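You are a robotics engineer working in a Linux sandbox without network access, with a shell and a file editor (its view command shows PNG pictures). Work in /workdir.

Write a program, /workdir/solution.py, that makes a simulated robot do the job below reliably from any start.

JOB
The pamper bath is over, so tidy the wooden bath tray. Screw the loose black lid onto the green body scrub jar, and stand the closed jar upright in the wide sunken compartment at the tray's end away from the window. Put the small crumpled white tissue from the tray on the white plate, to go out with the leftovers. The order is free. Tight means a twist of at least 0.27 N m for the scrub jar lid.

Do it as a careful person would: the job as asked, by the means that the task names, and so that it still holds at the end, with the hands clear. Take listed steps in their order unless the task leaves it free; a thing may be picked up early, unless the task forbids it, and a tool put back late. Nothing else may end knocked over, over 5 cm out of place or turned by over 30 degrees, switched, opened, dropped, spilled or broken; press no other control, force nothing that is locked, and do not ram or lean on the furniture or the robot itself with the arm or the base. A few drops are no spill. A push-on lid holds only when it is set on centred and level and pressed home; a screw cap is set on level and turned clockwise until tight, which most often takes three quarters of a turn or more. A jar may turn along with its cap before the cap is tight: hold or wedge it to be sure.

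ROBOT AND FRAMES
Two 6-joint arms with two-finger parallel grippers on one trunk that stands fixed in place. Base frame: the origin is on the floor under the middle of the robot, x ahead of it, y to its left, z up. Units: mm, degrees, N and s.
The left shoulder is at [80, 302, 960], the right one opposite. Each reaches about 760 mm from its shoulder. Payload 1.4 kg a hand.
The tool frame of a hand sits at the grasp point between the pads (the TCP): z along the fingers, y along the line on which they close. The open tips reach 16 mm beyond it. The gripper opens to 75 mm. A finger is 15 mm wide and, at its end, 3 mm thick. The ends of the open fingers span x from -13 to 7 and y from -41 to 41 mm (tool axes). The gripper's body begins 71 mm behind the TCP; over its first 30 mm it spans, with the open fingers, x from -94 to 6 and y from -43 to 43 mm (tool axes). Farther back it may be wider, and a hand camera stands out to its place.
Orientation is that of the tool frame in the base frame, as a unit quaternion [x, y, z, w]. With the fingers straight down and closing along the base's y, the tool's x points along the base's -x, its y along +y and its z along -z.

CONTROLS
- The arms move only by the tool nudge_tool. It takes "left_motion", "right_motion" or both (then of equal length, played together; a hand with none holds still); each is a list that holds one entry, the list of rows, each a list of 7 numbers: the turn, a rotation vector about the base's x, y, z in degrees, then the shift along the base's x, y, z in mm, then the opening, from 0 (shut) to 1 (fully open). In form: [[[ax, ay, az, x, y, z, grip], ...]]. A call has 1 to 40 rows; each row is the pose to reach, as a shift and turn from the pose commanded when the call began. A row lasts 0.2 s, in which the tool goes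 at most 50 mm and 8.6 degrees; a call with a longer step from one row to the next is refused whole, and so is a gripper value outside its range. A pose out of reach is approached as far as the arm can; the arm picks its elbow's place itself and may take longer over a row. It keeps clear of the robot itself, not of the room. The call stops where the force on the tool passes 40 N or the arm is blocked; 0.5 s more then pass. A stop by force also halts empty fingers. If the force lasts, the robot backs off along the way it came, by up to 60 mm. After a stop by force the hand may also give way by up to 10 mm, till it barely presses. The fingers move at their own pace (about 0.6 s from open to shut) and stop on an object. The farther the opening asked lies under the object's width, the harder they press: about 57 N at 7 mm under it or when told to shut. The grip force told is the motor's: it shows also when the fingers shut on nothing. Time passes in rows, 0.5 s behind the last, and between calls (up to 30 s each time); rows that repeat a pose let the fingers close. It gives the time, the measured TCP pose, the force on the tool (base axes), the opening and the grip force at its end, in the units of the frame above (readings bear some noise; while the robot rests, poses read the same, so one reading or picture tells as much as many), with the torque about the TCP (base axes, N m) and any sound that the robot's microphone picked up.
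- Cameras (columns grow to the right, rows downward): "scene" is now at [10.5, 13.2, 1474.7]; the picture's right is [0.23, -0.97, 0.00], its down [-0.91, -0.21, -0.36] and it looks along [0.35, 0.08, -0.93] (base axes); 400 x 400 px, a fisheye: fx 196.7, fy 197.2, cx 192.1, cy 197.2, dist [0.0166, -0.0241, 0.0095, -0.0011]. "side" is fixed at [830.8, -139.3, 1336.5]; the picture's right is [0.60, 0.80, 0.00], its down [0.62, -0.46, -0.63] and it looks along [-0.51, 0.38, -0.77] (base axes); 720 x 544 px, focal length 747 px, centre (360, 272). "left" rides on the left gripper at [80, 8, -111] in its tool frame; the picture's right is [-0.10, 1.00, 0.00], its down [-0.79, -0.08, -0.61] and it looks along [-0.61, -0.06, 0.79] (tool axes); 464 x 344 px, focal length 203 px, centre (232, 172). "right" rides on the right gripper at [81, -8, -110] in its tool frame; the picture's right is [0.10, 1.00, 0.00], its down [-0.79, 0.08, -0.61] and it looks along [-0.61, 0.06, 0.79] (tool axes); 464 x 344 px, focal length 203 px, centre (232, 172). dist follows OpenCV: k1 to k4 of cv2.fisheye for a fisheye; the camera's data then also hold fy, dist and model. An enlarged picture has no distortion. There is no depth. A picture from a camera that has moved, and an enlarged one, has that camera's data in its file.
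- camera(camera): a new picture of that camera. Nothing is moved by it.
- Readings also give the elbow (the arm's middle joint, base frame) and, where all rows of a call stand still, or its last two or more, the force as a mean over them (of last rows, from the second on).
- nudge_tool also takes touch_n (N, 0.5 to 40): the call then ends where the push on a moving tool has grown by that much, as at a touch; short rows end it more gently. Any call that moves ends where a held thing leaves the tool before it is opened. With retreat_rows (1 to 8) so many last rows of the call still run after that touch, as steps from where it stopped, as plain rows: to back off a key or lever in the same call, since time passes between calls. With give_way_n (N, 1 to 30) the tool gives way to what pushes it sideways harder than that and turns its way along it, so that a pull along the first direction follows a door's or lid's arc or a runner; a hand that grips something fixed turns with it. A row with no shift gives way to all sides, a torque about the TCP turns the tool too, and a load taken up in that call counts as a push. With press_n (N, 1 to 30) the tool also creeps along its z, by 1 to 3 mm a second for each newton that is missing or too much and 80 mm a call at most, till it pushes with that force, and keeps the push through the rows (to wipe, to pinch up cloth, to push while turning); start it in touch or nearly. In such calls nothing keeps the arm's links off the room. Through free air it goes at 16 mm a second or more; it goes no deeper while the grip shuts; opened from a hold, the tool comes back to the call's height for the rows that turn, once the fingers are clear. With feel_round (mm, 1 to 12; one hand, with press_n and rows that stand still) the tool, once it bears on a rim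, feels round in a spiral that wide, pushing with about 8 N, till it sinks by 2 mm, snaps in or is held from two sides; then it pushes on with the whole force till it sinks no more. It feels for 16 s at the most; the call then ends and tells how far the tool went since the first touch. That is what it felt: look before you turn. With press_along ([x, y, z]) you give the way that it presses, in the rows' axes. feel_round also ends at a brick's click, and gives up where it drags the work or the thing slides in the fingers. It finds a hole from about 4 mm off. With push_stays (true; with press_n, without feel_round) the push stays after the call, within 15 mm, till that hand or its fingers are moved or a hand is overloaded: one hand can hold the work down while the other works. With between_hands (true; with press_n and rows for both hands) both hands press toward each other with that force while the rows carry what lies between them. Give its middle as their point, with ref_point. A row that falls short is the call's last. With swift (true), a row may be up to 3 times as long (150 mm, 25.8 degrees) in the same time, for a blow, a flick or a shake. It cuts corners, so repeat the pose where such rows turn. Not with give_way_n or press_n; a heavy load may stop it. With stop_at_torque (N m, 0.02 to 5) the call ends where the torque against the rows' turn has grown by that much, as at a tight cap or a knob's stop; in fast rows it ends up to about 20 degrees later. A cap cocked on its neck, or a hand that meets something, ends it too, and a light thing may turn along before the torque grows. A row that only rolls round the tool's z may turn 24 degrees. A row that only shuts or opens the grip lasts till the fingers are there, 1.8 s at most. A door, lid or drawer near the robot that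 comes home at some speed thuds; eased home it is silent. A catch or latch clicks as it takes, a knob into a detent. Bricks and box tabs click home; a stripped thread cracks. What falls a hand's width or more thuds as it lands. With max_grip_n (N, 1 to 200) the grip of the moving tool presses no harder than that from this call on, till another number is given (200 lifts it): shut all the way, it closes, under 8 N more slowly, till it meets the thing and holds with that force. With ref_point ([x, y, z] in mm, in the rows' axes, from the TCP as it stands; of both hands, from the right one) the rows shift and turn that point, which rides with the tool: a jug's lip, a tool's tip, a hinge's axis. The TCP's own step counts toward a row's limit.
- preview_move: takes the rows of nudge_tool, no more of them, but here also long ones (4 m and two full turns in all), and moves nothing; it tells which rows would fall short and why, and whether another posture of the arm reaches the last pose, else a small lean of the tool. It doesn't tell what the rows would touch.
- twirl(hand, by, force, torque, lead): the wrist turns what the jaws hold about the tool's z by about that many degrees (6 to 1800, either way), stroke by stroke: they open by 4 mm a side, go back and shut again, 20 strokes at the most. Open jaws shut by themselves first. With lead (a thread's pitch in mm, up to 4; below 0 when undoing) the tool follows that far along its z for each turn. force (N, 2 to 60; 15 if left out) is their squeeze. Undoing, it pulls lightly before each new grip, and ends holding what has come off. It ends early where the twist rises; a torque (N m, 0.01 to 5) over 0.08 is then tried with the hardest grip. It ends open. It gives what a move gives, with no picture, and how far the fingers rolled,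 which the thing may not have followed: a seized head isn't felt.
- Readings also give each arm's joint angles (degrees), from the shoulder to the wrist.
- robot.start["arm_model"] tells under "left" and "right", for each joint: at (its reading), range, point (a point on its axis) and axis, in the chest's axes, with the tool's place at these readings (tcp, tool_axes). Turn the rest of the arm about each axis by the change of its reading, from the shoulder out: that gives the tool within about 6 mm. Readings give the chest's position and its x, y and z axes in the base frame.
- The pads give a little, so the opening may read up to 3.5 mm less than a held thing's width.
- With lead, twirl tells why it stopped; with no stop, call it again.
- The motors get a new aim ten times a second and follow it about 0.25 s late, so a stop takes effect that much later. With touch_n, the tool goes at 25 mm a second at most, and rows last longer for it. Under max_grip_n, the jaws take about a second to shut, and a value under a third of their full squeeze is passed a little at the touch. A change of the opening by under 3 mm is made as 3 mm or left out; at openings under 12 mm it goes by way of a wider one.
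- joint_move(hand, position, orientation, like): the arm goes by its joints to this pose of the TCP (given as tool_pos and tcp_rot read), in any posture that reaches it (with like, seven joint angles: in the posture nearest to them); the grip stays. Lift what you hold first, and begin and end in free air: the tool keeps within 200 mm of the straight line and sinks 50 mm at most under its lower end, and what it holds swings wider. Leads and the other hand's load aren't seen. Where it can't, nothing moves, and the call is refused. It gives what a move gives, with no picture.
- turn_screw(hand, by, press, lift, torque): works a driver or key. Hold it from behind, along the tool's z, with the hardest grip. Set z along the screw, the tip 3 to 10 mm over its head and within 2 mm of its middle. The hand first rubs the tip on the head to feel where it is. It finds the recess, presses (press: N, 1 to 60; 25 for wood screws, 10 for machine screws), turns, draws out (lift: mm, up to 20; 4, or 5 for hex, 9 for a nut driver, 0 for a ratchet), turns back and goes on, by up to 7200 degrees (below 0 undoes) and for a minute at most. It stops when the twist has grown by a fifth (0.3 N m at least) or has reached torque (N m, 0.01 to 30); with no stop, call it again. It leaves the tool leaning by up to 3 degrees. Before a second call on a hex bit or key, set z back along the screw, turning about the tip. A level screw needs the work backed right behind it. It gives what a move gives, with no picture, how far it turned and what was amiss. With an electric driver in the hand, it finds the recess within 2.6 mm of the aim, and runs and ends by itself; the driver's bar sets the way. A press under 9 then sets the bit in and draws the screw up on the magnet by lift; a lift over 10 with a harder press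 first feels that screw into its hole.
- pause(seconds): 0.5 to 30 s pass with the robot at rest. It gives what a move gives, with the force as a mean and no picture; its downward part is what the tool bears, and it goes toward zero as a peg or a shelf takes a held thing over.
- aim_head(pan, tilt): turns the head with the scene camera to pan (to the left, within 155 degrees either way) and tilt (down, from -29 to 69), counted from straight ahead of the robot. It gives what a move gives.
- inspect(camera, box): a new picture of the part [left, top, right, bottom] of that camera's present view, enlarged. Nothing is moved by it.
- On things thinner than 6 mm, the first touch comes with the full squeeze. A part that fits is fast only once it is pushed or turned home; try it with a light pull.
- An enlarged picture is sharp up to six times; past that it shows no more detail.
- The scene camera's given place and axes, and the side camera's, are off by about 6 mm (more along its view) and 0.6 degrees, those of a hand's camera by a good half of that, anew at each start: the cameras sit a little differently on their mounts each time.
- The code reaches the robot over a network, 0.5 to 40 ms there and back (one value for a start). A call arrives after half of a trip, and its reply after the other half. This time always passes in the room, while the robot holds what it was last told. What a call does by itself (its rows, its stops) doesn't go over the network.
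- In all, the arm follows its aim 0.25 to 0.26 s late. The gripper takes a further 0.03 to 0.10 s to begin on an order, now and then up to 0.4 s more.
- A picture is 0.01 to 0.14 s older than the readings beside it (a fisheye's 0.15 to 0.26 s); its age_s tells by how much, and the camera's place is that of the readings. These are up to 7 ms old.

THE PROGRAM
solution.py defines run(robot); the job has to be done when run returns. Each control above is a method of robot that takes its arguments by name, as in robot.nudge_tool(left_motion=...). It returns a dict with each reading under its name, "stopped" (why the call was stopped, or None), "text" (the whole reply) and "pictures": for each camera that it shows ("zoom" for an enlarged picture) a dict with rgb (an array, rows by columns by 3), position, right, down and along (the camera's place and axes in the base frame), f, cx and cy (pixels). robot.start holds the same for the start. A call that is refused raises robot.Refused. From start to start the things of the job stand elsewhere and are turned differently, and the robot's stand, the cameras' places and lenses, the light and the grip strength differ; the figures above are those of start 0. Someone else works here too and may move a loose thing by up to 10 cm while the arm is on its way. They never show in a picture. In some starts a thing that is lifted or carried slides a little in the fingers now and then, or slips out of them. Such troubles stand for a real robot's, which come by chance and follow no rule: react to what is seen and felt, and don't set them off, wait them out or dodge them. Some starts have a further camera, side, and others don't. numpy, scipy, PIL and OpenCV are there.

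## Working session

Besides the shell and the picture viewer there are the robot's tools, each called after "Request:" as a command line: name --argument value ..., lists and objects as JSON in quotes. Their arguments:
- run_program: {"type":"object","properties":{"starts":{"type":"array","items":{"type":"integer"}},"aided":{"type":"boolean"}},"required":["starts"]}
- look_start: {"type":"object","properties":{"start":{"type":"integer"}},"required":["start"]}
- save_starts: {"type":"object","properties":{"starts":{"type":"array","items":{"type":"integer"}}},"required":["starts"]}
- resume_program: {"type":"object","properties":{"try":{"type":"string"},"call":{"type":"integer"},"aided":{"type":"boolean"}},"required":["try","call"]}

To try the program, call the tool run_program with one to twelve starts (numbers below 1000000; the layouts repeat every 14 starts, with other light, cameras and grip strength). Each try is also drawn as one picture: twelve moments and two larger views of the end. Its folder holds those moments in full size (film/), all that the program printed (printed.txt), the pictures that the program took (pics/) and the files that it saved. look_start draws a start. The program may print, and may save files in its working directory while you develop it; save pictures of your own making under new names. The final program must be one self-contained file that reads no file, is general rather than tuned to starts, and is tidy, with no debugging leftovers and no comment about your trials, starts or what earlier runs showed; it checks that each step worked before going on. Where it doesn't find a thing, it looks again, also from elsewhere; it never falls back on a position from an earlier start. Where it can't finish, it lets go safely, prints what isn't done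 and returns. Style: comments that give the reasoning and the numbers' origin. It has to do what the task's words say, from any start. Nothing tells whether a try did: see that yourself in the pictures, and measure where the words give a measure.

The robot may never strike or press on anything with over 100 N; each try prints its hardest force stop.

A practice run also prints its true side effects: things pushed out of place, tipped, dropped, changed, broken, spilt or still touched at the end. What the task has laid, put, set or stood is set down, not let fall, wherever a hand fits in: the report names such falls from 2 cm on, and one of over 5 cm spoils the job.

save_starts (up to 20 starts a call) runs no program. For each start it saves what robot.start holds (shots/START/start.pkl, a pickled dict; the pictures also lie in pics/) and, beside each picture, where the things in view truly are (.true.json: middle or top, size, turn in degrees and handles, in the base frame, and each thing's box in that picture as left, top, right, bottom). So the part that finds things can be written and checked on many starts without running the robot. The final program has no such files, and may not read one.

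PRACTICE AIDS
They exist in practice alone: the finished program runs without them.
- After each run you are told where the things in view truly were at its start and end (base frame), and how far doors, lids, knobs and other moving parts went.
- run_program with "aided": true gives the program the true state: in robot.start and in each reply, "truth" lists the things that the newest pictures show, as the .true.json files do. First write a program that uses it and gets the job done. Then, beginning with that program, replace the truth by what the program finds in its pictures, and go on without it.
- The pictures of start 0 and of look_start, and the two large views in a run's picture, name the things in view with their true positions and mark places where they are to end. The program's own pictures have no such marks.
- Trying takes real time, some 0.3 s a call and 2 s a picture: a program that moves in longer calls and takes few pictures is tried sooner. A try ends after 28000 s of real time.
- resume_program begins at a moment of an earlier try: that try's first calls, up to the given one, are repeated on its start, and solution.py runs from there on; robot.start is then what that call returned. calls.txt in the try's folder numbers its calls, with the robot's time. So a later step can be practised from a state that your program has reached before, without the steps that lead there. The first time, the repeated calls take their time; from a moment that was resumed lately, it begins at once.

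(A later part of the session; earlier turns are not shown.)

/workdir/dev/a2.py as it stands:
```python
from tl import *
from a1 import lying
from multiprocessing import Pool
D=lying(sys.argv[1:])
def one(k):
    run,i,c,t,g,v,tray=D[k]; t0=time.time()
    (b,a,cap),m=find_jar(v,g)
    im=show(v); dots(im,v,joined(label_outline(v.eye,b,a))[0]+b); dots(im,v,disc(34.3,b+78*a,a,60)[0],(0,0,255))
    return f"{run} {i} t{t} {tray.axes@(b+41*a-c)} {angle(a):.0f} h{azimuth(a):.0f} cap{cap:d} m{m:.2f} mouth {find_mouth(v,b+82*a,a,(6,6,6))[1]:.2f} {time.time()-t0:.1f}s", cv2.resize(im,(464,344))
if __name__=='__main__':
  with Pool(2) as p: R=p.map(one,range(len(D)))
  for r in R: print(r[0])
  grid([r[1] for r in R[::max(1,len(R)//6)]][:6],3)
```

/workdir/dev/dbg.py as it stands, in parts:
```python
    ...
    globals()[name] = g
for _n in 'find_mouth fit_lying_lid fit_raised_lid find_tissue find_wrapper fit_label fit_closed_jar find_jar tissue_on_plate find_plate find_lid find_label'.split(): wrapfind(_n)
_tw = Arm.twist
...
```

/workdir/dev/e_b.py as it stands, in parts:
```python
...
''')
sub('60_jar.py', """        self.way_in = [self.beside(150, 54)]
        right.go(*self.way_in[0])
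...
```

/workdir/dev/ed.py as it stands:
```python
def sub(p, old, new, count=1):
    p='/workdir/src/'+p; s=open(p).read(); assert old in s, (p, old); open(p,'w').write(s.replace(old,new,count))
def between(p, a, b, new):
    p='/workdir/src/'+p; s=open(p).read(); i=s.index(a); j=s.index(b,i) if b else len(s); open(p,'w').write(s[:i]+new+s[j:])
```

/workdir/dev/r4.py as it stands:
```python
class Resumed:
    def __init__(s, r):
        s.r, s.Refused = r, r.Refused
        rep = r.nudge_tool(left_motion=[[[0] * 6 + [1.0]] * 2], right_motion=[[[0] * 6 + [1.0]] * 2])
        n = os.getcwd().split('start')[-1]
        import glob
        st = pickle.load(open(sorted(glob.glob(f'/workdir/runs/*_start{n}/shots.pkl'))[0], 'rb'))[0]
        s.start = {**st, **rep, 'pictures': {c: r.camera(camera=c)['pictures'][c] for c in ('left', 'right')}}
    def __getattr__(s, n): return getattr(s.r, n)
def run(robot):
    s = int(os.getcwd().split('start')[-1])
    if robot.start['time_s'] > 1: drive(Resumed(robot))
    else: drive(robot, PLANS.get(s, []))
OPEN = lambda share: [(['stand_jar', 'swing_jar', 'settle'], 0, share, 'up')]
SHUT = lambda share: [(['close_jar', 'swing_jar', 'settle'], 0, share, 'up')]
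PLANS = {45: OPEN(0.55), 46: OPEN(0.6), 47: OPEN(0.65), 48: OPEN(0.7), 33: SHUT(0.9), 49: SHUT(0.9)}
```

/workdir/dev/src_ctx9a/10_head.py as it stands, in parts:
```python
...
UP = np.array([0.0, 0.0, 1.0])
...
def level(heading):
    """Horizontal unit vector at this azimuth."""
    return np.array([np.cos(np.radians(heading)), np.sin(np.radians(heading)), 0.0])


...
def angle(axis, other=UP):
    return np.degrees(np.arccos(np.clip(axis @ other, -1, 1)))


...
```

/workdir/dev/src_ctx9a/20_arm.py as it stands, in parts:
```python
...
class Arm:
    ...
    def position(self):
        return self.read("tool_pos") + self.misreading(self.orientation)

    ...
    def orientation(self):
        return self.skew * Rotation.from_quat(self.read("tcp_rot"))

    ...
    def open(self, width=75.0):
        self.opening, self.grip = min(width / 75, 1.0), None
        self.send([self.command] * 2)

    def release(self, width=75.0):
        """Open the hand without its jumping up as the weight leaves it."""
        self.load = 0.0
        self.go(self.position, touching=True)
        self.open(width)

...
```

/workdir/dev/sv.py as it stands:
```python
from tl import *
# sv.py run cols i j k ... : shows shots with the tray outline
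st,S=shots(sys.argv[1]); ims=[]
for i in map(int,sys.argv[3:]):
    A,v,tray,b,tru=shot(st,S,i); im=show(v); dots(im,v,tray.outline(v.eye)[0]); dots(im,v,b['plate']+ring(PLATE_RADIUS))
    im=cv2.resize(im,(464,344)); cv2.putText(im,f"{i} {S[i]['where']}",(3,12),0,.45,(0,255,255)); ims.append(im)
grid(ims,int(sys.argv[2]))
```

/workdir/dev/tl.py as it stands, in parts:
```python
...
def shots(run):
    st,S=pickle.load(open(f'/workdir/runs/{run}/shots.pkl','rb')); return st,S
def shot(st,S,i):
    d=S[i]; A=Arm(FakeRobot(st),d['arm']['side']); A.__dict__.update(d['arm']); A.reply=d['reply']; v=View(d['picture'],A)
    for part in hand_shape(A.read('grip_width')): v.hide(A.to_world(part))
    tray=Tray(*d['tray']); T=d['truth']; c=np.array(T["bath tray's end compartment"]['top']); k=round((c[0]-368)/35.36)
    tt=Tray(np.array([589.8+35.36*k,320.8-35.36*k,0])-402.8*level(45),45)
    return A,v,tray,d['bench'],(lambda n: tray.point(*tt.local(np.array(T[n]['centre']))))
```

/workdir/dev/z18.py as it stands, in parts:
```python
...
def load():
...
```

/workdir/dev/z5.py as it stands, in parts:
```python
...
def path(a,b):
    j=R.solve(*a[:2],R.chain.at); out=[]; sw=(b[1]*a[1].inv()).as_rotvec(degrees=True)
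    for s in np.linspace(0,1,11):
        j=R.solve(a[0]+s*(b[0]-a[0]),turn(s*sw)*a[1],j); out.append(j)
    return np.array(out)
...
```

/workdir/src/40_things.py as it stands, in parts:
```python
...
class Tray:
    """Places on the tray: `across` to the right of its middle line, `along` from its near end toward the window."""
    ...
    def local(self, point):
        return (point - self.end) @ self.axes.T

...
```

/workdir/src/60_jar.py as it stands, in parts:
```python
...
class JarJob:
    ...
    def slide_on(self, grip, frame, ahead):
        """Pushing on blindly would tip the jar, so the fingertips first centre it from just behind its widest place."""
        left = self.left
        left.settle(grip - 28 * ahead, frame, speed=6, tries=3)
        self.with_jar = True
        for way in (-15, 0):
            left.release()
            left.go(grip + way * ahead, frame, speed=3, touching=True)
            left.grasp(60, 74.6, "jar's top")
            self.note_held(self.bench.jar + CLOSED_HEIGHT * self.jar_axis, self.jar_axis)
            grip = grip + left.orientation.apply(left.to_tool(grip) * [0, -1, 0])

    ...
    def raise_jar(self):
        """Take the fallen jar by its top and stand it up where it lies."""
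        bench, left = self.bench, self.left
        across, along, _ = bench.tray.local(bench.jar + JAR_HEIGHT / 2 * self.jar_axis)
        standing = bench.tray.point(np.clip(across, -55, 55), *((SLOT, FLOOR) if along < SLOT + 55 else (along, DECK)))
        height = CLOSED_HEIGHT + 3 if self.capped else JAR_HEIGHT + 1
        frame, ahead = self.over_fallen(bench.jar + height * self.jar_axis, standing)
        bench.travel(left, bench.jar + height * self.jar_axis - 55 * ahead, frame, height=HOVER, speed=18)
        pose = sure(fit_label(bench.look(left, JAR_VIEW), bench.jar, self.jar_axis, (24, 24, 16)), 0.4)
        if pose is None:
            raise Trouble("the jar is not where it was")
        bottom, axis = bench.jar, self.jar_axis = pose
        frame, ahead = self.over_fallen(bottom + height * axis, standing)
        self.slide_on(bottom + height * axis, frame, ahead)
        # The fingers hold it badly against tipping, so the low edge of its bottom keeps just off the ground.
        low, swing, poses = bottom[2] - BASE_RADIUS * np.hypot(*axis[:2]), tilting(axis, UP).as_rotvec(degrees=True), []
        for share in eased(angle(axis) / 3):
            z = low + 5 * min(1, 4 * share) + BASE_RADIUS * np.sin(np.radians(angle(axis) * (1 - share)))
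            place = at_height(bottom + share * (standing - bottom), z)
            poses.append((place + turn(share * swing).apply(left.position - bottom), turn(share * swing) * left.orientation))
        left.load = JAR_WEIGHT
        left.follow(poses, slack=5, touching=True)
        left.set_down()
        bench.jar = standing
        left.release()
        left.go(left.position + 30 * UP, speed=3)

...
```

```bash
cd /workdir; head -40 runs/054_start38/printed.txt | cut -c1-200; grep -i spil runs/052_start38/*.txt | head -3; ls runs/054_start38 runs/054_start38/film
```

```text
     find_label [-23.6  89.8 588. ] 0.29
     find_lid [-15.5  65.2 602. ] 0.81
     find_tissue [-79.3 478.  604. ] 0.77
  [0] c7 overlook L [  7.7 191.5 769.3] h-44 w74.7 | jar [-20.8  82.1 615. ] t73 lid [ 49.9 199.4 595. ] t0
     corr [ 2.3  3.  -2.3] [-10.7   2.7  -3.5] m0.95
  [1] c9 see_jar L [-10.8  89.5 714.1] h-44 w74.7 | jar [-20.8  82.1 615. ] t73 lid [ 49.9 199.4 595. ] t0
     corr [ 1.2 -0.9  0.1] [ 1.4  2.5 -1.5] m0.93
  [2] c10 see_jar L [-11.6  92.3 712.7] h-44 w74.7 | jar [-20.8  82.1 615. ] t73 lid [ 49.9 199.4 595. ] t0
     find_label [-20.2  95.9 552.2] 0.26
     find_label [-35.5  79.3 581.4] 0.34
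     find_label [-29.3  71.1 580.2] 0.25
     find_label [-55.7  87.9 584.7] 0.18
     find_label [-40.8  89.1 584.4] 0.16
     find_label [-10.9  80.6 568.9] 0.31
     find_label [ -6.7  88.5 572.7] 0.26
     find_label [-13.7  92.4 557.4] 0.27
     find_label [-46.2 107.5 596.1] 0.23
     find_label [-55.   88.8 584.6] 0.19
     find_label [-60.   81.4 599.6] 0.28
     find_label [-55.9  70.7 592.1] 0.38
     find_label [-41.2  65.5 570.1] 0.28
     find_label [-64.6  84.2 604.4] 0.20
     find_label [-28.   70.4 593.4] 0.24
     find_label [-22.1  66.8 596.4] 0.27
     find_label [ -8.7  81.  577.4] 0.35
     find_label [ -3.4  89.  579.9] 0.32
     find_label [-13.6  86.  579.1] 0.23
     find_label [ -3.5  79.9 567.4] 0.19
     find_label [ 17.1  88.2 567.6] 0.30
     find_label [ -8.1  97.7 599.6] 0.30
     find_label [ -8.2 103.6 592.4] 0.37
     find_label [-13.  104.8 587.9] 0.51
     find_label [-24.6 107.4 594.6] 0.38
     find_label [-38.8 112.3 595.6] 0.26
     find_label [-42.  117.2 592.2] 0.21
     find_label [-62.6 126.3 617. ] 0.17
     find_label [-72.9  85.8 606. ] 0.21
     find_label [-59.7  80.  590.5] 0.30
     find_label [-80.5  97.3 598.5] 0.27
     find_label [-74.3  85.1 607.2] 0.22
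runs/054_start38:
calls.txt
film
film.png
pics
printed.txt
shots.pkl
solution.py
trace.pkl

runs/054_start38/film:
00_33s.png
01_51s.png
02_81s.png
03_98s.png
04_121s.png
05_148s.png
06_175s.png
07_195s.png
08_236s.png
09_280s.png
10_318s.png
11_365s.png
```

```bash
cd /workdir; grep -v "find_label" runs/054_start38/printed.txt | cut -c1-200 | sed -n 7,30p; sed -i "s/ find_lid find_label'/ find_lid'/" dev/dbg.py; cd dev; python3 sv.py 054_start38 3 2 3 4 5 6 7
```

```text
  [2] c10 see_jar L [-11.6  92.3 712.7] h-44 w74.7 | jar [-20.8  82.1 615. ] t73 lid [ 49.9 199.4 595. ] t0
     find_jar [-22.7 120.  597.3] [  1.4 -55.3] 0.53
  [3] c13 raise_jar L [-21.9  53.  673.2] h-132 w74.7 | jar [-20.8  82.1 615. ] t73 lid [ 49.9 199.4 595. ] t0
     fit_label [-17.5 118.8 604.9] [ -0.9 -55.1] 0.82
  [4] c35 see_jar L [-28.5  87.7 718.9] h-44 w75.0 | jar [ -5.3  89.1 611. ] t0 lid [ 49.9 199.4 595. ] t0
     corr [-0.1 -0.2  0. ] [ 0.6 -0.2  1. ] m0.93
  [5] c36 see_jar L [-27.9  88.  719.9] h-44 w75.0 | jar [ -5.3  89.1 611. ] t0 lid [ 49.9 199.4 595. ] t0
     find_jar [ -5.   84.5 568.5] [-0.6  2. ] 0.53
  [6] c39 take_lid L [-30.8  41.3 673.9] h16 w75.0 | jar [ -5.3  89.1 611. ] t0 lid [ 49.9 199.4 595. ] t0
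     corr [ 0.7  1.2 -0.2] [ 1.3  4.3 -2.4] m0.75
  [7] c40 take_lid>see_lid L [-32.9  45.3 671.5] h15 w75.0 | jar [ -5.3  89.1 611. ] t0 lid [ 49.9 199.4 595. ] t0
     fit_lying_lid [-15.7  79.3 595.8] [-1.4 -1. ] 0.23
  [8] c43 sightings>overlook L [  1.4 188.7 769. ] h-44 w75.0 | jar [ -5.3  89.1 611. ] t0 lid [ 49.9 199.4 595. ] t0
     corr [-1.6 -0.2 -0.4] [-2.5 -8.1  1.5] m0.95
     find_lid [ 50.  194.5 602. ] 0.89
  [9] c46 take_lid L [ 23.4 196.  675.2] h-44 w75.0 | jar [ -5.3  89.1 611. ] t0 lid [ 49.9 199.4 595. ] t0
     corr [-0.1 -0.5 -0.1] [-1.6  2.6  0.3] m0.96
  [10] c47 take_lid>see_lid L [ 20.4 196.7 675.4] h-44 w75.0 | jar [ -5.3  89.1 611. ] t0 lid [ 49.9 199.4 595. ] t0
     fit_lying_lid [ 47.5 197.8 602.4] [-0.2  0.2] 0.88
  [11] c50 take_lid>see_lid L [ 19.1 196.9 627.2] h-44 w75.0 | jar [ -5.3  89.1 611. ] t0 lid [ 49.9 199.4 595. ] t0
     fit_lying_lid [ 47.5 196.2 602.7] [-0.4  0.4] 0.84
  [12] c57 take_lid>see_lid L [ 49.1 196.7 606.1] h-44 w73.6 | jar [ -5.3  89.1 611. ] t0 lid [ 53.4 201.6 595. ] t0
     fit_lying_lid [ 50.2 197.5 603.3] [0.3 0.6] 0.63
  [13] c62 put_lid>see_held_lid L [ 35.5  83.7 690.1] h-44 w73.6 | jar [ -5.3  89.1 611. ] t0 lid [ 40.7  91.2 678. ] t1
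```

View /workdir/v.png

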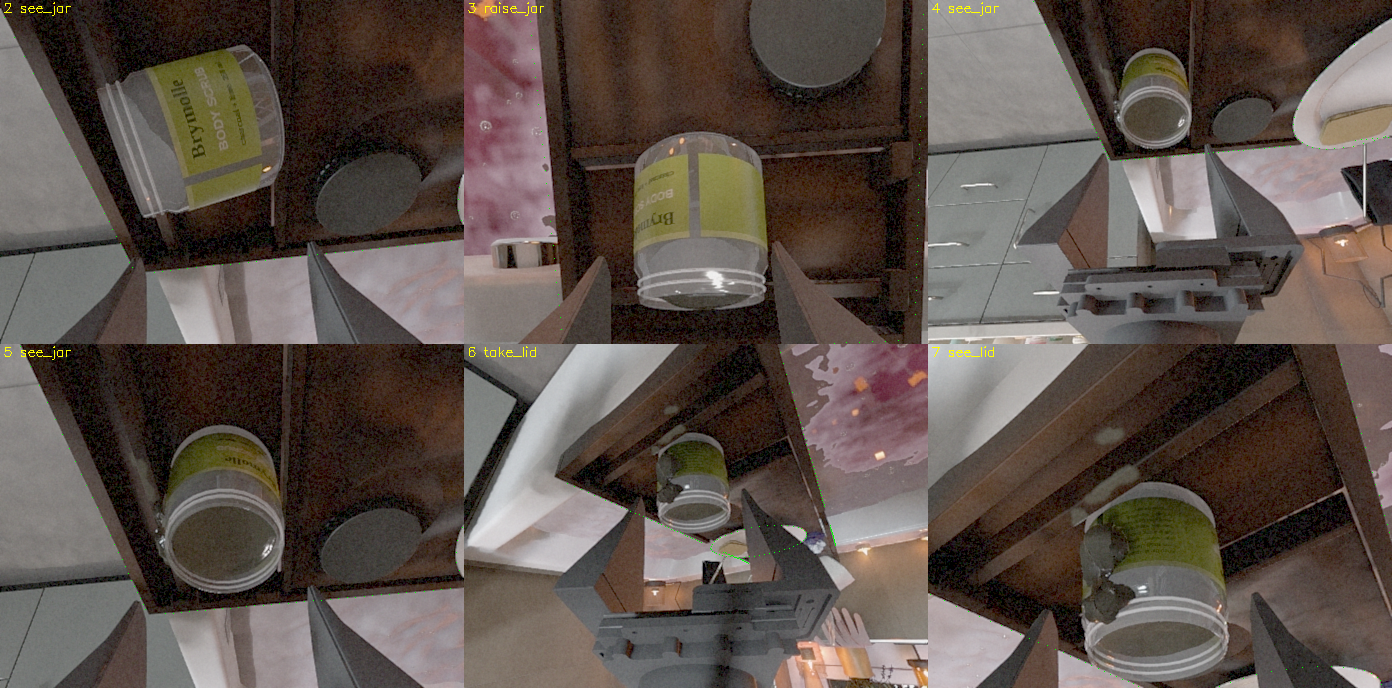

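```bash
cd /workdir/dev; python3 - <<'E'
from tl import *
T=pickle.load(open('/workdir/runs/054_start38/trace.pkl','rb'))
st,S=shots('054_start38'); tray=Tray(*S[3]['tray']); A=shot(st,S,3)[0]
for t in T:
    if 11<=t['n']<=34:
        A.reply=t; A.skew,A.offset=t['tool']
        print(t['n'],t['time_s'],'>'.join(t['who'][1:4]),tray.local(A.position),'lean %.0f'%angle(-A.orientation.apply(UP)),t['left_grip_width'],tray.axes@t['left_ft_force'],t['truth'].get('body scrub jar',{}).get('tilt'))
E
python3 a2.py 054_start38 052_start38 049_start33; cd ../runs/054_start38/film; python3 -c "
import cv2,numpy as np
a=[cv2.imread(f) for f in ('01_51s.png','02_81s.png','03_98s.png')]; print([x.shape for x in a])"
```

```text
11 74.8 raise_jar>travel>go [-23.8  54.4 713.9] lean 30 74.7 [0.  0.7 0.7] 73
12 77.1 raise_jar>travel>go [-21.9  53.  673.2] lean 31 74.7 [-3.9  2.3  3.4] 73
14 79.6 raise_jar>slide_on>settle [-18.1  46.8 654.4] lean 30 74.7 [-3.7  1.5  2.5] 73
15 81.1 raise_jar>slide_on>settle [-20.5  45.4 651.6] lean 30 74.7 [0.6 0.2 0. ] 73
16 82.7 raise_jar>slide_on>settle [-21.8  47.4 651.5] lean 30 74.7 [-3.1  0.6  1. ] 73
17 84.0 raise_jar>slide_on>release [-21.2  47.4 651.6] lean 30 74.7 [-1.1  0.4  0.5] 73
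18 84.9 raise_jar>slide_on>release [-21.2  47.4 651.6] lean 30 74.7 [-1.2  0.4  0.4] 73
19 87.2 raise_jar>slide_on>go [-17.7  42.7 643.4] lean 30 74.7 [-2.9  1.5  2.2] 73
20 89.3 raise_jar>slide_on>grasp [-17.7  42.6 643.3] lean 30 68.1 [-1.5  0.5  1.8] 74
21 90.2 raise_jar>slide_on>grasp [-17.6  42.6 643.3] lean 30 67.5 [-0.7  0.7  1.2] 74
22 91.5 raise_jar>slide_on>release [-17.6  42.5 643.3] lean 30 67.4 [-0.1  1.   2.1] 74
23 92.5 raise_jar>slide_on>release [-17.7  42.6 643.3] lean 30 75.0 [-4.3  2.3  1.6] 74
24 95.0 raise_jar>slide_on>go [-19.2  38.4 628.1] lean 30 75.0 [-5.1  1.1  3.5] 74
25 96.3 raise_jar>slide_on>grasp [-18.5  38.6 627.4] lean 31 67.3 [ 2.8 -0.4  0. ] 75
26 97.8 raise_jar>slide_on>grasp [-18.8  38.8 627.5] lean 31 66.9 [-1.3  1.4  2.6] 75
27 104.3 raise_jar>follow>track [-18.6  93.5 658.2] lean 43 66.6 [-5.1 -3.2 -0.5] 6
28 106.1 raise_jar>set_down>go [-16.4  94.4 652.2] lean 43 66.6 [-6.4 -3.9  0.8] 6
29 107.8 raise_jar>set_down>go [-14.9  95.  651.8] lean 44 66.6 [-6.3 -3.7  2.7] 6
30 109.1 raise_jar>release>go [-14.8  94.6 651.4] lean 44 66.6 [-6.9 -3.4  3. ] 6
31 111.1 raise_jar>release>open [-14.4  94.9 652.2] lean 44 75.0 [-0.9 -0.8  0.1] 0
32 114.5 raise_jar>go>follow [-15.2  95.4 681.1] lean 44 75.0 [ 6.1  2.8 -2.5] 0
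33 116.2 see_jar>travel>go [-15.1  95.5 713.3] lean 44 75.0 [ 5.8  2.5 -4.4] 0
34 120.6 see_jar>travel>go [-28.5  87.7 718.9] lean 17 75.0 [-3.3 -1.1  2.5] 0
054_start38 2 t73 [-0.8 -1.8 -7.8] 76 h-133 cap0 m0.53 mouth 0.55 16.4s
052_start38 7 t73 [-8.   1.9  8.4] 72 h-134 cap0 m0.64 mouth 0.66 18.4s
052_start38 9 t73 [-1.5 -2.  -7.1] 76 h-133 cap0 m0.66 mouth 0.61 16.8s
052_start38 16 t73 [ 2.6 -1.9 -3.1] 73 h-133 cap0 m0.65 mouth 0.58 15.1s
052_start38 18 t73 [-4.5 -0.6 -3.8] 76 h-133 cap0 m0.63 mouth 0.66 15.4s
052_start38 25 t73 [-6.4  1.1  6.1] 72 h-134 cap0 m0.56 mouth 0.67 15.4s
052_start38 27 t73 [  0.8  -2.6 -10.5] 76 h-133 cap0 m0.64 mouth 0.63 15.9s
052_start38 34 t73 [ 2.  -1.4 -1.1] 73 h-134 cap0 m0.65 mouth 0.62 15.5s
052_start38 36 t73 [-7.  -0.1  3.1] 73 h-133 cap0 m0.69 mouth 0.76 14.1s
052_start38 43 t73 [-1.9 -1.6 -6.6] 75 h-133 cap0 m0.65 mouth 0.65 17.8s
049_start33 19 t71 [-7.1  2.8  9. ] 71 h-168 cap1 m0.60 mouth 0.32 18.2s
049_start33 28 t71 [-6.7  1.9  7.9] 71 h-168 cap1 m0.60 mouth 0.30 17.8s
049_start33 37 t71 [-6.6  2.4  8.5] 71 h-168 cap1 m0.62 mouth 0.31 17.4s
049_start33 46 t71 [-6.8  2.5  8.6] 71 h-167 cap1 m0.61 mouth 0.30 18.5s
049_start33 55 t71 [-6.9  2.6  8.9] 71 h-167 cap1 m0.62 mouth 0.33 18.4s
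[(400, 640, 3), (400, 640, 3), (400, 640, 3)]
```

```bash
cd /workdir/dev; PYTHONPATH=. python3 - <<'E'
from ed import sub, between
sub('60_jar.py', '''        for way in (-15, 0):
            left.release()
''', '''        for way in (-15, 0) if self.capped else (0,):   # the bare neck has room to spare
            left.release()
''')
sub('60_jar.py', '''        bench.jar = standing
''', '''        bench.jar, bench.lid = standing, None   # the head may have taken the fallen jar's mouth for the lid
''')
E
cat >> r4.py <<'E'
E
cd ..; ./build r4
```

```text
1734 solution.py
```

Request:
resume_program --try "052_start38" --call 23 --aided true

```text
start 38: the program ran to its end; ended at 328 s after 145 calls; force stops 0; side effects: something was spilt; picture: runs/055_start38/film.png
truly, at the start (base frame, mm): body scrub jar middle [468.0, 123.0, 629.0], turned -49.0 degrees; bath tray's end compartment top [438.0, 28.0, 570.0], turned -45.0 degrees; crumpled tissue middle [665.0, 365.0, 604.0], turned -15.0 degrees; snack plate middle [643.0, 203.0, 598.0], turned -45.0 degrees; crumpled wrapper middle [631.0, 328.0, 599.0], turned -35.0 degrees; orange slice middle [722.0, 334.0, 733.0], turned -51.0 degrees; wine glass middle [732.0, 345.0, 697.0], turned -45.0 degrees; lime slice middle [733.0, 346.0, 721.0], turned -50.0 degrees; orange slice middle [743.0, 355.0, 722.0], turned -44.0 degrees; bath tray middle [660.0, 251.0, 580.0], turned -45.0 degrees; chocolate bar middle [691.0, 235.0, 604.0], turned -56.0 degrees; scrub jar lid middle [552.0, 71.0, 595.0], turned -45.0 degrees; cheese slice middle [677.0, 165.0, 606.0], turned -33.0 degrees; cheese slice middle [675.0, 166.0, 602.0], turned -38.0 degrees
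truly, at the end (base frame, mm): body scrub jar middle [437.0, 26.0, 611.0], turned -153.0 degrees; bath tray's end compartment top [438.0, 28.0, 570.0], turned -45.0 degrees; crumpled tissue middle [637.0, 214.0, 609.0], turned -8.0 degrees; snack plate middle [643.0, 202.0, 598.0], turned -45.0 degrees; scrub jar lid middle [437.0, 26.0, 648.0], turned -43.0 degrees
truly, parts that move: wire book rest turns from 0 (shut) to 35 (open) degrees: -0 at the start, -0 to -0 on the way, -0 at the end
```

Request:
resume_program --try "049_start33" --call 70 --aided true

```text
start 33: the program ran to its end; ended at 428 s after 92 calls; force stops 0; side effects: scrub jar tipped; picture: runs/056_start33/film.png
truly, at the start (base frame, mm): body scrub jar middle [466.0, 151.0, 629.0], turned 169.0 degrees; bath tray's end compartment top [438.0, 28.0, 570.0], turned -45.0 degrees; crumpled tissue middle [665.0, 365.0, 604.0], turned -15.0 degrees; snack plate middle [643.0, 202.0, 598.0], turned -45.0 degrees; scrub jar lid middle [552.0, 71.0, 595.0], turned -45.0 degrees; crumpled wrapper middle [631.0, 328.0, 599.0], turned -35.0 degrees; orange slice middle [722.0, 334.0, 733.0], turned -52.0 degrees; wine glass middle [733.0, 345.0, 697.0], turned -45.0 degrees; lime slice middle [733.0, 346.0, 721.0], turned -50.0 degrees; orange slice middle [743.0, 355.0, 722.0], turned -44.0 degrees; chocolate bar middle [691.0, 235.0, 604.0], turned -56.0 degrees; cheese slice middle [677.0, 165.0, 606.0], turned -33.0 degrees; cheese slice middle [675.0, 165.0, 602.0], turned -38.0 degrees; bath tray middle [660.0, 250.0, 580.0], turned -45.0 degrees
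truly, at the end (base frame, mm): body scrub jar middle [381.0, 73.0, 616.0], turned 138.0 degrees; bath tray's end compartment top [438.0, 28.0, 570.0], turned -45.0 degrees; crumpled tissue middle [630.0, 209.0, 609.0], turned -15.0 degrees; snack plate middle [644.0, 202.0, 598.0], turned -45.0 degrees; scrub jar lid middle [347.0, 66.0, 628.0], turned 103.0 degrees
truly, parts that move: wire book rest turns from 0 (shut) to 35 (open) degrees: -0 at the start, -0 to -0 on the way, -0 at the end
```

```bash
cd /workdir; head -12 runs/056_start33/printed.txt | cut -c1-200; cd dev; cat > a4.py <<'E'
from tl import *
run=sys.argv[1]
T=pickle.load(open(f'/workdir/runs/{run}/trace.pkl','rb'))
st,S=shots(run); tray=Tray(*S[2]['tray']); A=shot(st,S,2)[0]
for t in T:
    if 'raise_jar' in t['who'] or (len(sys.argv)>2 and int(sys.argv[2])<=t['n']<=int(sys.argv[3])):
        A.reply=t; A.skew,A.offset=t['tool']; j=t['truth'].get('body scrub jar',{})
        print(t['n'],t['time_s'],'>'.join(t['who'][1:4]),tray.local(A.position),'lean %.0f'%angle(-A.orientation.apply(UP)),t['left_grip_width'],tray.axes@t['left_ft_force'],j and tray.local(np.array(j['centre'])),j.get('tilt'))
E
python3 a4.py 055_start38; python3 sv.py 055_start38 3 2 3 5 12 13 14
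```

```text
     find_lid [ 21. 267. 602.] 0.31
     find_tissue [-79.4 487.3 604. ] 0.76
  [0] c9 overlook L [ 10.  191.3 770.2] h-45 w75.0 | jar [-72.4  79.9 616. ] t71 lid [-91.5  50.9 628. ] t71
     corr [-1.2  0.7  0.1] [ 5.4 -7.6  2.4] m0.94
  [1] c11 see_jar L [-74.1 100.9 718.2] h-45 w75.0 | jar [-72.4  79.9 616. ] t71 lid [-91.5  50.9 628. ] t71
     corr [ 0.4 -0.2  0.1] [-5.4 -0.6  1.2] m0.89
  [2] c12 see_jar L [-77.4  96.6 719.4] h-45 w75.0 | jar [-72.4  79.9 616. ] t71 lid [-91.5  50.9 628. ] t71
     find_jar [-58.5 114.8 611.1] [-28.9 -45.5] 0.62
Trouble: the hand has no room to stand the jar up.
     find_plate [ 23.2 361.8 604.8] 0.88
     find_lid [ 18.8 266.5 602. ] 0.28
     find_tissue [-78.9 487.5 604. ] 0.75
11 72.8 raise_jar>travel>go [-26.   54.6 713.6] lean 31 74.7 [ 1.6 -0.2  0.6] [-17.4  95.6 615. ] 73
12 75.1 raise_jar>travel>go [-24.7  54.5 674.9] lean 31 74.7 [-3.2  1.   2.5] [-17.4  95.6 615. ] 73
14 77.5 raise_jar>slide_on>settle [-17.5  47.  654.3] lean 30 74.7 [-3.1  1.5  3.2] [-17.4  95.6 615. ] 73
15 78.9 raise_jar>slide_on>release [-17.   46.8 654.1] lean 30 74.7 [ 0.6 -0.   0.2] [-17.4  95.6 615. ] 73
16 79.8 raise_jar>slide_on>release [-17.   46.8 654. ] lean 30 74.7 [1.4 1.  0.7] [-17.4  95.6 615. ] 73
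17 83.2 raise_jar>slide_on>go [-18.3  39.9 626.1] lean 30 74.7 [-3.1  1.5  2.9] [-17.4  95.6 615. ] 73
18 84.3 raise_jar>slide_on>grasp [-18.1  39.8 626. ] lean 30 71.8 [-0.2  1.1  2.1] [-16.6  96.3 615. ] 74
19 85.2 raise_jar>slide_on>grasp [-18.2  39.9 626.1] lean 30 71.1 [-4.8  2.2  2.7] [-16.6  96.3 615. ] 74
20 91.8 raise_jar>follow>track [-22.6  99.2 654.2] lean 42 66.0 [-5.7 -2.3 -0.5] [ -9.6  94.8 614. ] 5
21 93.6 raise_jar>set_down>go [-21.4 100.  652.3] lean 42 66.0 [-6.  -1.8  2.5] [ -9.6  94.8 613. ] 5
22 94.9 raise_jar>release>go [-21.4 100.3 651.9] lean 42 66.0 [1.  1.7 3. ] [ -9.6  94.8 613. ] 5
23 96.7 raise_jar>release>open [-21.6 101.7 652.4] lean 42 75.0 [-0.3  0.6  0.5] [ -8.8  99.7 611. ] 0
24 100.0 raise_jar>go>follow [-23.8  99.1 680.4] lean 42 75.0 [ 4.8  2.8 -2.7] [ -8.8  99.7 611. ] 0
```

View /workdir/v.png

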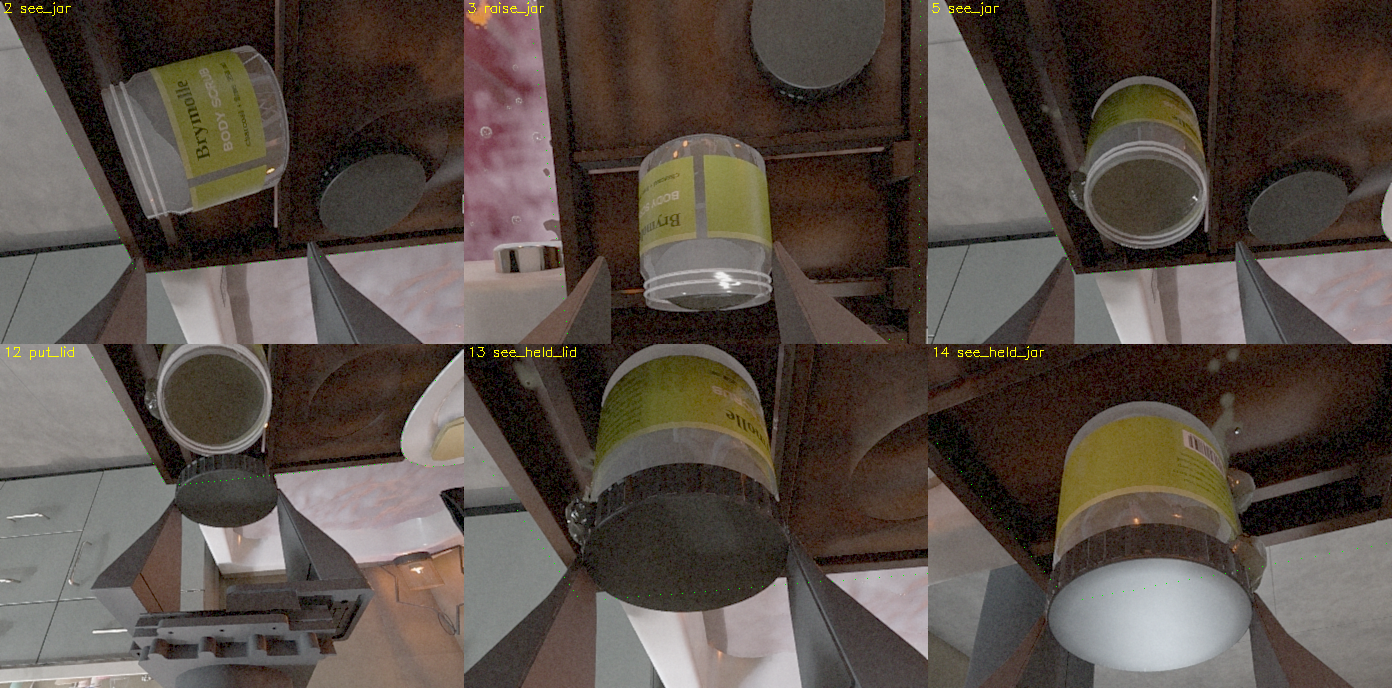

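```bash
cd /workdir/dev; cat > a5.py <<'E'
from tl import *
import os
R=[]
for d in sorted(glob.glob('/workdir/runs/0[45]*_start*')):
    run=d.split('/')[-1]
    if not (os.path.exists(d+'/trace.pkl') and os.path.exists(d+'/shots.pkl')) or run[:3] in('040','041','043','054','055','056'): continue
    T=pickle.load(open(d+'/trace.pkl','rb')); st,S=shots(run)
    try: A=shot(st,S,0)[0]
    except Exception: continue
    g=[t for t in T if 'take_jar' in t['who'] and 'grasp' in t['who']]
    l=[t for t in T if 'take_jar' in t['who'] and 'lift_jar' in t['who']]
    if not g or not l: continue
    t=[x for x in g if x['n']<l[0]['n']][-1]; A.reply=t; A.skew,A.offset=t['tool']
    tray=Tray(*S[1]['tray']); j=t['truth']['body scrub jar']; c=np.array(S[0]['truth']["bath tray's end compartment"]['top']) if "bath tray's end compartment" in S[0]['truth'] else None
    k=round((c[0]-368)/35.36); tt=Tray(np.array([589.8+35.36*k,320.8-35.36*k,0])-402.8*level(45),45)
    off=tray.local(A.position)-tt.local(np.array(j['centre']))-[0,0,41]
    slip=[x['n']-t['n'] for x in T if x.get('stopped') and 'left the tool' in x['stopped'] and 'inject' not in x['stopped']]
    print(run,off,t['left_grip_width'],t['left_grip_force'],'after lift',l[0]['left_grip_width'],l[0]['truth'].get('body scrub jar',{}).get('tilt'),'SLIP' if slip else '')
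E
python3 a5.py
```

```text
042_start10 [ 0.4 -3.5  4.2] 66.8 55.1 after lift 66.8 0 
042_start12 [-2.6  2.1  3.9] 67.7 59.1 after lift 67.7 1 
042_start13 [-3.6 -0.8  2.9] 67.5 50.3 after lift 67.5 0 
042_start14 [-1.2  0.2  2.9] 66.9 56.1 after lift 66.9 0 
042_start15 [ 0.2 -1.6  4.3] 67.2 55.2 after lift 67.2 1 
042_start16 [-2.8 -0.7  4.4] 66.2 58.0 after lift 66.2 1 
042_start17 [-2.5  1.5  4.9] 67.2 57.0 after lift 67.2 1 
042_start18 [ 1.7 -3.4  3.2] 67.2 52.2 after lift 0.0 0 SLIP
042_start19 [-3.3  0.7  3.8] 67.2 56.1 after lift 67.2 1 
042_start20 [-2.7  1.2  4. ] 66.6 60.2 after lift 66.6 1 
042_start21 [-2.2  0.5  4.4] 66.9 58.0 after lift 66.9 1 
042_start23 [-0.3 -1.4  3.5] 67.6 57.9 after lift 67.6 0 
044_start13 [-5.4  0.   2.5] 67.7 50.6 after lift 67.7 1 
044_start18 [ 0.  -3.   3.6] 67.2 52.2 after lift 67.2 1 
044_start19 [-3.9 -0.6  4. ] 67.2 57.5 after lift 67.2 1 
044_start20 [-2.9  1.1  5. ] 66.6 60.1 after lift 66.6 0 
045_start14 [-0.7  0.2  4.3] 66.9 57.2 after lift 66.9 0 
045_start15 [-1.9 -1.2  3.9] 67.5 54.8 after lift 67.2 1 
045_start17 [-1.   1.2  4.2] 67.4 56.5 after lift 67.4 0 
045_start23 [ 2.4 -2.3  4.9] 67.4 57.9 after lift 67.4 0 
045_start24 [-3.   0.   3.5] 66.8 54.4 after lift 66.8 1 
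045_start25 [-0.3 -1.9  4. ] 66.7 57.3 after lift 66.7 1 
045_start26 [-0.3  0.7  4.2] 67.7 58.3 after lift 67.7 1 
045_start27 [-1.2 -2.2  3.4] 67.5 50.2 after lift 67.5 0 
049_start28 [-0.3  1.8  3.7] 67.2 54.8 after lift 67.2 0 
049_start29 [-0.3 -4.4  3.3] 67.2 49.4 after lift 0.0 0 SLIP
049_start30 [-1.1 -0.6  3.9] 66.2 51.8 after lift 66.2 1 
049_start31 [-1.7 -1.3  4. ] 67.2 57.2 after lift 67.2 1 
049_start32 [-1.3  0.5  3.3] 67.0 51.1 after lift 67.0 1 
049_start33 [-1.1  0.5  4.6] 67.2 54.8 after lift 67.2 1 
049_start35 [-1.3  0.4  3.8] 66.7 55.3 after lift 66.7 1 
049_start36 [ 0.2 -0.6  4.1] 67.3 52.8 after lift 67.3 0 
052_start37 [ 2.1 -1.6  3.7] 67.5 54.6 after lift 67.5 0 
052_start38 [ 1.  -3.2  3.5] 66.6 49.3 after lift 66.6 0 SLIP
052_start39 [-0.6  0.6  3.9] 66.3 54.7 after lift 66.3 0 
052_start40 [-0.7 -1.8  4.1] 67.5 55.5 after lift 67.5 1 
052_start41 [-0.7 -1.1  3.4] 67.6 48.3 after lift 31.5 0 SLIP
052_start42 [-4.   2.4  3.6] 67.0 55.2 after lift 67.0 1 
052_start43 [2.  1.1 3.9] 66.9 51.9 after lift 66.9 0 
052_start44 [-0.8 -2.   4.1] 66.1 57.7 after lift 66.1 0 
```

```bash
cd /workdir/dev; cat > a6.py <<'E'
from tl import *
import os
R=[]
for d in sorted(glob.glob('/workdir/runs/0[45]*_start*')):
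    run=d.split('/')[-1]
    if not (os.path.exists(d+'/trace.pkl') and os.path.exists(d+'/shots.pkl')) or run[:3] in('040','041','043','054','055','056'): continue
    T=pickle.load(open(d+'/trace.pkl','rb')); st,S=shots(run)
    g=[t for t in T if 'take_jar' in t['who'] and 'grasp' in t['who']]
    l=[t for t in T if 'take_jar' in t['who'] and 'lift_jar' in t['who']]
    if not g or not l: continue
    t0=[x for x in g if x['n']<l[0]['n']][-1]; out=[]
    for t in T:
        if t0['n']<=t['n']<t0['n']+9 and 'body scrub jar' in t['truth'] and t['left_grip_width']<70:
            out.append(f"{t['left_tool_pos'][2]-t['truth']['body scrub jar']['centre'][2]-(t0['left_tool_pos'][2]-t0['truth']['body scrub jar']['centre'][2]):.0f}/{t['left_grip_force']:.0f}")
    slip=[x['n']-t['n'] for x in T if x.get('stopped') and 'left the tool' in x['stopped'] and 'inject' not in x['stopped']]
    lid=[t['left_grip_force'] for t in T if 'start_thread' in t['who']]
    print(run,' '.join(out),'| lid',lid[:1],'SLIP' if slip else '')
E
python3 a6.py; python3 - <<'E'
import pickle
T=pickle.load(open('/workdir/runs/052_start41/trace.pkl','rb'))
for t in T:
    if 17<=t['n']<=22 or ('take_jar' in t['who'] and t['n']>30): print(t['n'],t['time_s'],'>'.join(t['who'][1:4]),t['left_tool_pos'],t['left_grip_width'],t['left_grip_force'],t['truth'].get('body scrub jar',{}).get('centre'),t['stopped'])
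print([t['text'] for t in T if t['n']==20][0])
E
```

```text
042_start10 0/55 2/55 2/55 2/55 2/55 2/56 | lid [54.7] 
042_start12 0/59 0/58 1/59 1/59 1/59 1/58 | lid [53.7] 
042_start13 0/50 2/50 2/50 3/50 2/50 2/48 | lid [49.7] 
042_start14 0/56 0/57 1/56 1/57 0/56 1/56 | lid [53.6] 
042_start15 0/55 1/55 2/55 2/55 2/55 1/55 | lid [54.8] 
042_start16 0/58 1/58 1/58 1/58 2/58 0/58 | lid [58.1] 
042_start17 0/57 1/57 2/57 2/57 1/57 2/57 | lid [56.6] 
042_start18 0/52 29/40 85/40 99/40 | lid [51.6] SLIP
042_start19 0/56 1/56 2/56 2/56 2/56 2/56 | lid [56.9] 
042_start20 0/60 1/60 2/60 1/59 1/59 2/59 | lid [59.9] 
042_start21 0/58 2/58 2/58 3/58 2/58 1/59 | lid [57.8] 
042_start23 0/58 2/58 3/56 2/56 2/56 1/56 | lid [57.6] 
044_start13 0/51 1/50 2/50 2/50 2/50 1/50 | lid [50.1] 
044_start18 0/52 0/52 1/52 1/52 1/52 2/47 | lid [51.7] 
044_start19 0/58 1/56 2/57 2/57 2/57 2/57 | lid [57.2] 
044_start20 0/60 -0/60 2/60 2/59 2/60 1/60 | lid [60.1] 
045_start14 0/57 1/57 1/58 1/57 1/57 1/57 | lid [53.3] 
045_start15 0/55 1/55 2/54 3/54 2/54 1/54 | lid [54.3] 
045_start17 0/56 1/57 2/57 2/57 2/57 1/56 | lid [56.6] 
045_start23 0/58 1/58 1/58 1/58 2/56 1/56 | lid [57.8] 
045_start24 0/54 3/55 3/55 3/55 3/55 1/55 | lid [48.8] 
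045_start25 0/57 2/58 2/58 2/58 1/58 1/58 | lid [58.1] 
045_start26 0/58 0/59 1/58 0/58 1/59 0/58 | lid [55.2] 
045_start27 0/50 2/49 2/49 2/49 2/49 1/49 | lid [49.9] 
049_start28 0/55 0/54 41/44 104/44 | lid [52.8] 
049_start29 0/49 26/42 84/42 96/42 | lid [50.2] SLIP
049_start30 0/52 0/52 1/52 1/52 0/52 0/52 | lid [52.4] 
049_start31 0/57 2/57 1/57 1/56 1/57 1/57 | lid [52.4] 
049_start32 0/51 1/51 2/51 2/51 1/50 1/50 | lid [48.1] 
049_start33 0/55 0/54 2/54 2/55 2/54 1/55 | lid [52.4] 
049_start35 0/55 1/55 3/55 3/55 3/55 2/54 | lid [53.6] 
049_start36 0/53 2/53 2/53 2/53 2/53 1/52 | lid [54.7] 
052_start37 0/55 2/54 2/55 2/54 1/55 0/54 | lid [52.9] 
052_start38 0/49 2/49 48/42 106/42 | lid [] SLIP
052_start39 0/55 2/54 2/55 2/54 2/54 1/54 | lid [53.1] 
052_start40 0/56 1/55 1/55 1/55 2/56 1/55 | lid [54.4] 
052_start41 0/48 27/0 26/35 26/0 84/0 96/0 | lid [46.2] SLIP
052_start42 0/55 1/55 1/56 1/55 2/55 1/55 | lid [52.9] 
052_start43 0/52 1/52 2/52 2/52 2/52 2/52 | lid [51.3] 
052_start44 0/58 1/58 1/58 1/58 1/58 1/59 | lid [53.6] 
17 25.3 take_jar>settle>go [388.9, 195.1, 676.5] 75.0 0.1 [391.0, 205.0, 629.0] None
18 26.8 take_jar>grasp>send [390.1, 194.5, 676.8] 67.8 9.9 [391.0, 205.0, 629.0] None
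19 27.8 take_jar>grasp>send [390.3, 195.5, 676.4] 67.6 48.3 [391.0, 205.0, 629.0] None
20 29.9 take_jar>lift_jar>go [396.4, 193.0, 703.3] 31.5 0.0 [392.0, 206.0, 629.0] stopped in row 8 (left hand): the held thing left the tool; the commanded pose is now the measured one
21 31.3 release>go>follow [396.2, 193.2, 702.9] 0.0 34.9 [392.0, 206.0, 629.0] None
22 33.0 release>open>send [396.2, 193.3, 702.9] 47.5 0.0 [392.0, 206.0, 629.0] None
33 53.8 take_jar>go>follow [390.5, 199.5, 717.3] 75.0 0.0 [392.0, 206.0, 629.0] None
34 55.8 take_jar>settle>go [390.9, 197.2, 696.9] 75.0 0.1 [392.0, 206.0, 629.0] None
36 57.5 take_jar>settle>go [391.2, 197.4, 694.9] 75.0 0.0 [392.0, 206.0, 629.0] None
37 59.6 take_jar>settle>go [390.4, 196.6, 676.9] 75.0 0.1 [392.0, 206.0, 629.0] None
38 61.5 take_jar>grasp>send [392.8, 196.3, 676.9] 68.0 5.4 [392.0, 206.0, 629.0] None
39 62.5 take_jar>grasp>send [392.7, 196.3, 677.0] 67.4 46.8 [392.0, 206.0, 629.0] None
40 64.6 take_jar>lift_jar>go [394.2, 196.4, 699.7] 67.4 46.5 [393.0, 206.0, 650.0] None
time_s: 29.9
left_tool_pos: [396.4, 193.0, 703.3]
left_tcp_rot: [0.374, 0.909, -0.052, 0.176]
left_ft_force: [1.3, 0.1, -1.8]
left_ft_torque: [0.03, 0.03, -0.04]
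left_grip_width: 31.5
left_grip_force: 0.0
left_joint angles: [17.2, 39.2, 0.0, 125.8, -4.8, 82.3, -26.3]
left_elbow: [237.9, 245.1, 1165.0]
right_tool_pos: [329.8, -300.2, 851.2]
right_tcp_rot: [-0.173, 0.985, 0.001, 0.003]
right_ft_force: [2.5, -0.5, -0.3]
right_ft_torque: [-0.02, 0.01, -0.03]
right_grip_width: 75.0
right_grip_force: 0.1
right_joint angles: [2.7, 15.3, 0.0, 117.6, 46.8, 89.9, -17.3]
right_elbow: [150.0, -296.0, 1215.2]
left joints allow a turn about the tool's z of: [90.0, -150.0]
chest position: [0.0, -0.0, 960.1]
chest axes: [[1.0, 0.0, 0.0], [0.0, 1.0, 0.0], [0.0, 0.0, 1.0]]
head pan, tilt: [22.1, 59.1]
stopped in row 8 (left hand): the held thing left the tool; the commanded pose is now the measured one
```

```bash
cd /workdir/dev; cat > a7.py <<'E'
from tl import *
import os
R=[]
for d in sorted(glob.glob('/workdir/runs/0[45]*_start*')):
    run=d.split('/')[-1]
    if not (os.path.exists(d+'/trace.pkl') and os.path.exists(d+'/shots.pkl')) or run[:3] in('040','041','043','054','055','056','042'): continue
    T=pickle.load(open(d+'/trace.pkl','rb')); st,S=shots(run)
    A=shot(st,S,0)[0]; tray=Tray(*S[1]['tray'])
    l=[t for t in T if 'take_jar' in t['who'] and 'lift_jar' in t['who']]
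    if not l: continue
    out=[]
    for t in T:
        if l[0]['n']-1<=t['n']<l[0]['n']+6 and 'body scrub jar' in t['truth'] and 60<t['left_grip_width']<70 and t['name']=='nudge_tool':
            A.reply=t; A.skew,A.offset=t['tool']; j=t['truth']['body scrub jar']
            out.append(f"{t['who'][-5 if len(t['who'])>5 else -3][:6]} z{j['centre'][2]-41:.0f}({A.position[2]-85:.0f}) t{j['tilt']}")
    print(run,' | '.join(out))
E
python3 a7.py
```

```text
044_start13 take_j z588(587) t0 | lift_j z608(609) t1 | settle z609(611) t1 | settle z600(599) t1
044_start18 take_j z588(589) t1 | lift_j z608(609) t1 | settle z609(611) t0 | settle z603(601) t0
044_start19 take_j z588(589) t1 | lift_j z608(610) t1 | settle z607(610) t1 | settle z600(602) t1
044_start20 take_j z588(590) t1 | lift_j z606(608) t0 | settle z610(614) t2 | settle z600(603) t0
045_start14 take_j z588(589) t0 | lift_j z609(611) t0 | settle z607(610) t1 | settle z609(611) t1
045_start15 take_j z588(589) t0 | lift_j z607(609) t1 | settle z609(612) t0 | settle z601(602) t1
045_start17 take_j z588(589) t0 | lift_j z607(610) t0 | settle z608(612) t0 | settle z600(602) t1
045_start23 take_j z588(590) t0 | lift_j z609(612) t0 | settle z609(612) t1 | settle z602(602) t1
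045_start24 take_j z588(589) t0 | lift_j z605(608) t1 | settle z609(612) t0 | settle z601(601) t1
045_start25 take_j z588(589) t0 | lift_j z608(611) t1 | settle z609(611) t1 | settle z600(601) t0
045_start26 take_j z588(589) t1 | lift_j z607(609) t1 | settle z609(611) t0 | settle z601(603) t0
045_start27 take_j z588(588) t0 | lift_j z608(611) t0 | settle z608(610) t2 | settle z601(601) t1
049_start28 take_j z588(589) t0 | lift_j z610(611) t0
049_start29 take_j z588(588) t0
049_start30 take_j z588(589) t1 | lift_j z609(610) t1 | settle z609(611) t1 | settle z600(601) t1
049_start31 take_j z588(589) t0 | lift_j z607(610) t1 | settle z609(611) t1 | settle z600(601) t1
049_start32 take_j z588(588) t0 | lift_j z608(609) t1 | settle z607(609) t0 | settle z600(601) t1
049_start33 take_j z588(590) t1 | lift_j z609(611) t1 | settle z608(611) t1 | settle z600(603) t0
049_start35 take_j z588(589) t0 | lift_j z608(610) t1 | settle z608(611) t2 | settle z599(601) t1
049_start36 take_j z588(589) t0 | lift_j z606(609) t0 | settle z608(611) t0 | settle z599(601) t0
052_start37 take_j z588(589) t0 | lift_j z609(611) t0 | settle z609(611) t1 | settle z600(601) t1
052_start38 take_j z588(589) t0 | lift_j z607(609) t0
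052_start39 take_j z588(589) t0 | lift_j z608(610) t0 | settle z609(612) t1 | settle z599(601) t0
052_start40 take_j z588(589) t0 | lift_j z609(611) t1 | settle z609(611) t1 | settle z602(603) t0
052_start41 take_j z588(588) t0
052_start42 take_j z588(589) t0 | lift_j z608(610) t1 | settle z609(611) t1 | settle z599(600) t1
052_start43 take_j z588(589) t0 | lift_j z609(611) t0 | settle z608(611) t0 | settle z598(600) t1
052_start44 take_j z588(589) t0 | lift_j z609(611) t0 | settle z608(610) t0 | settle z603(602) t0
```

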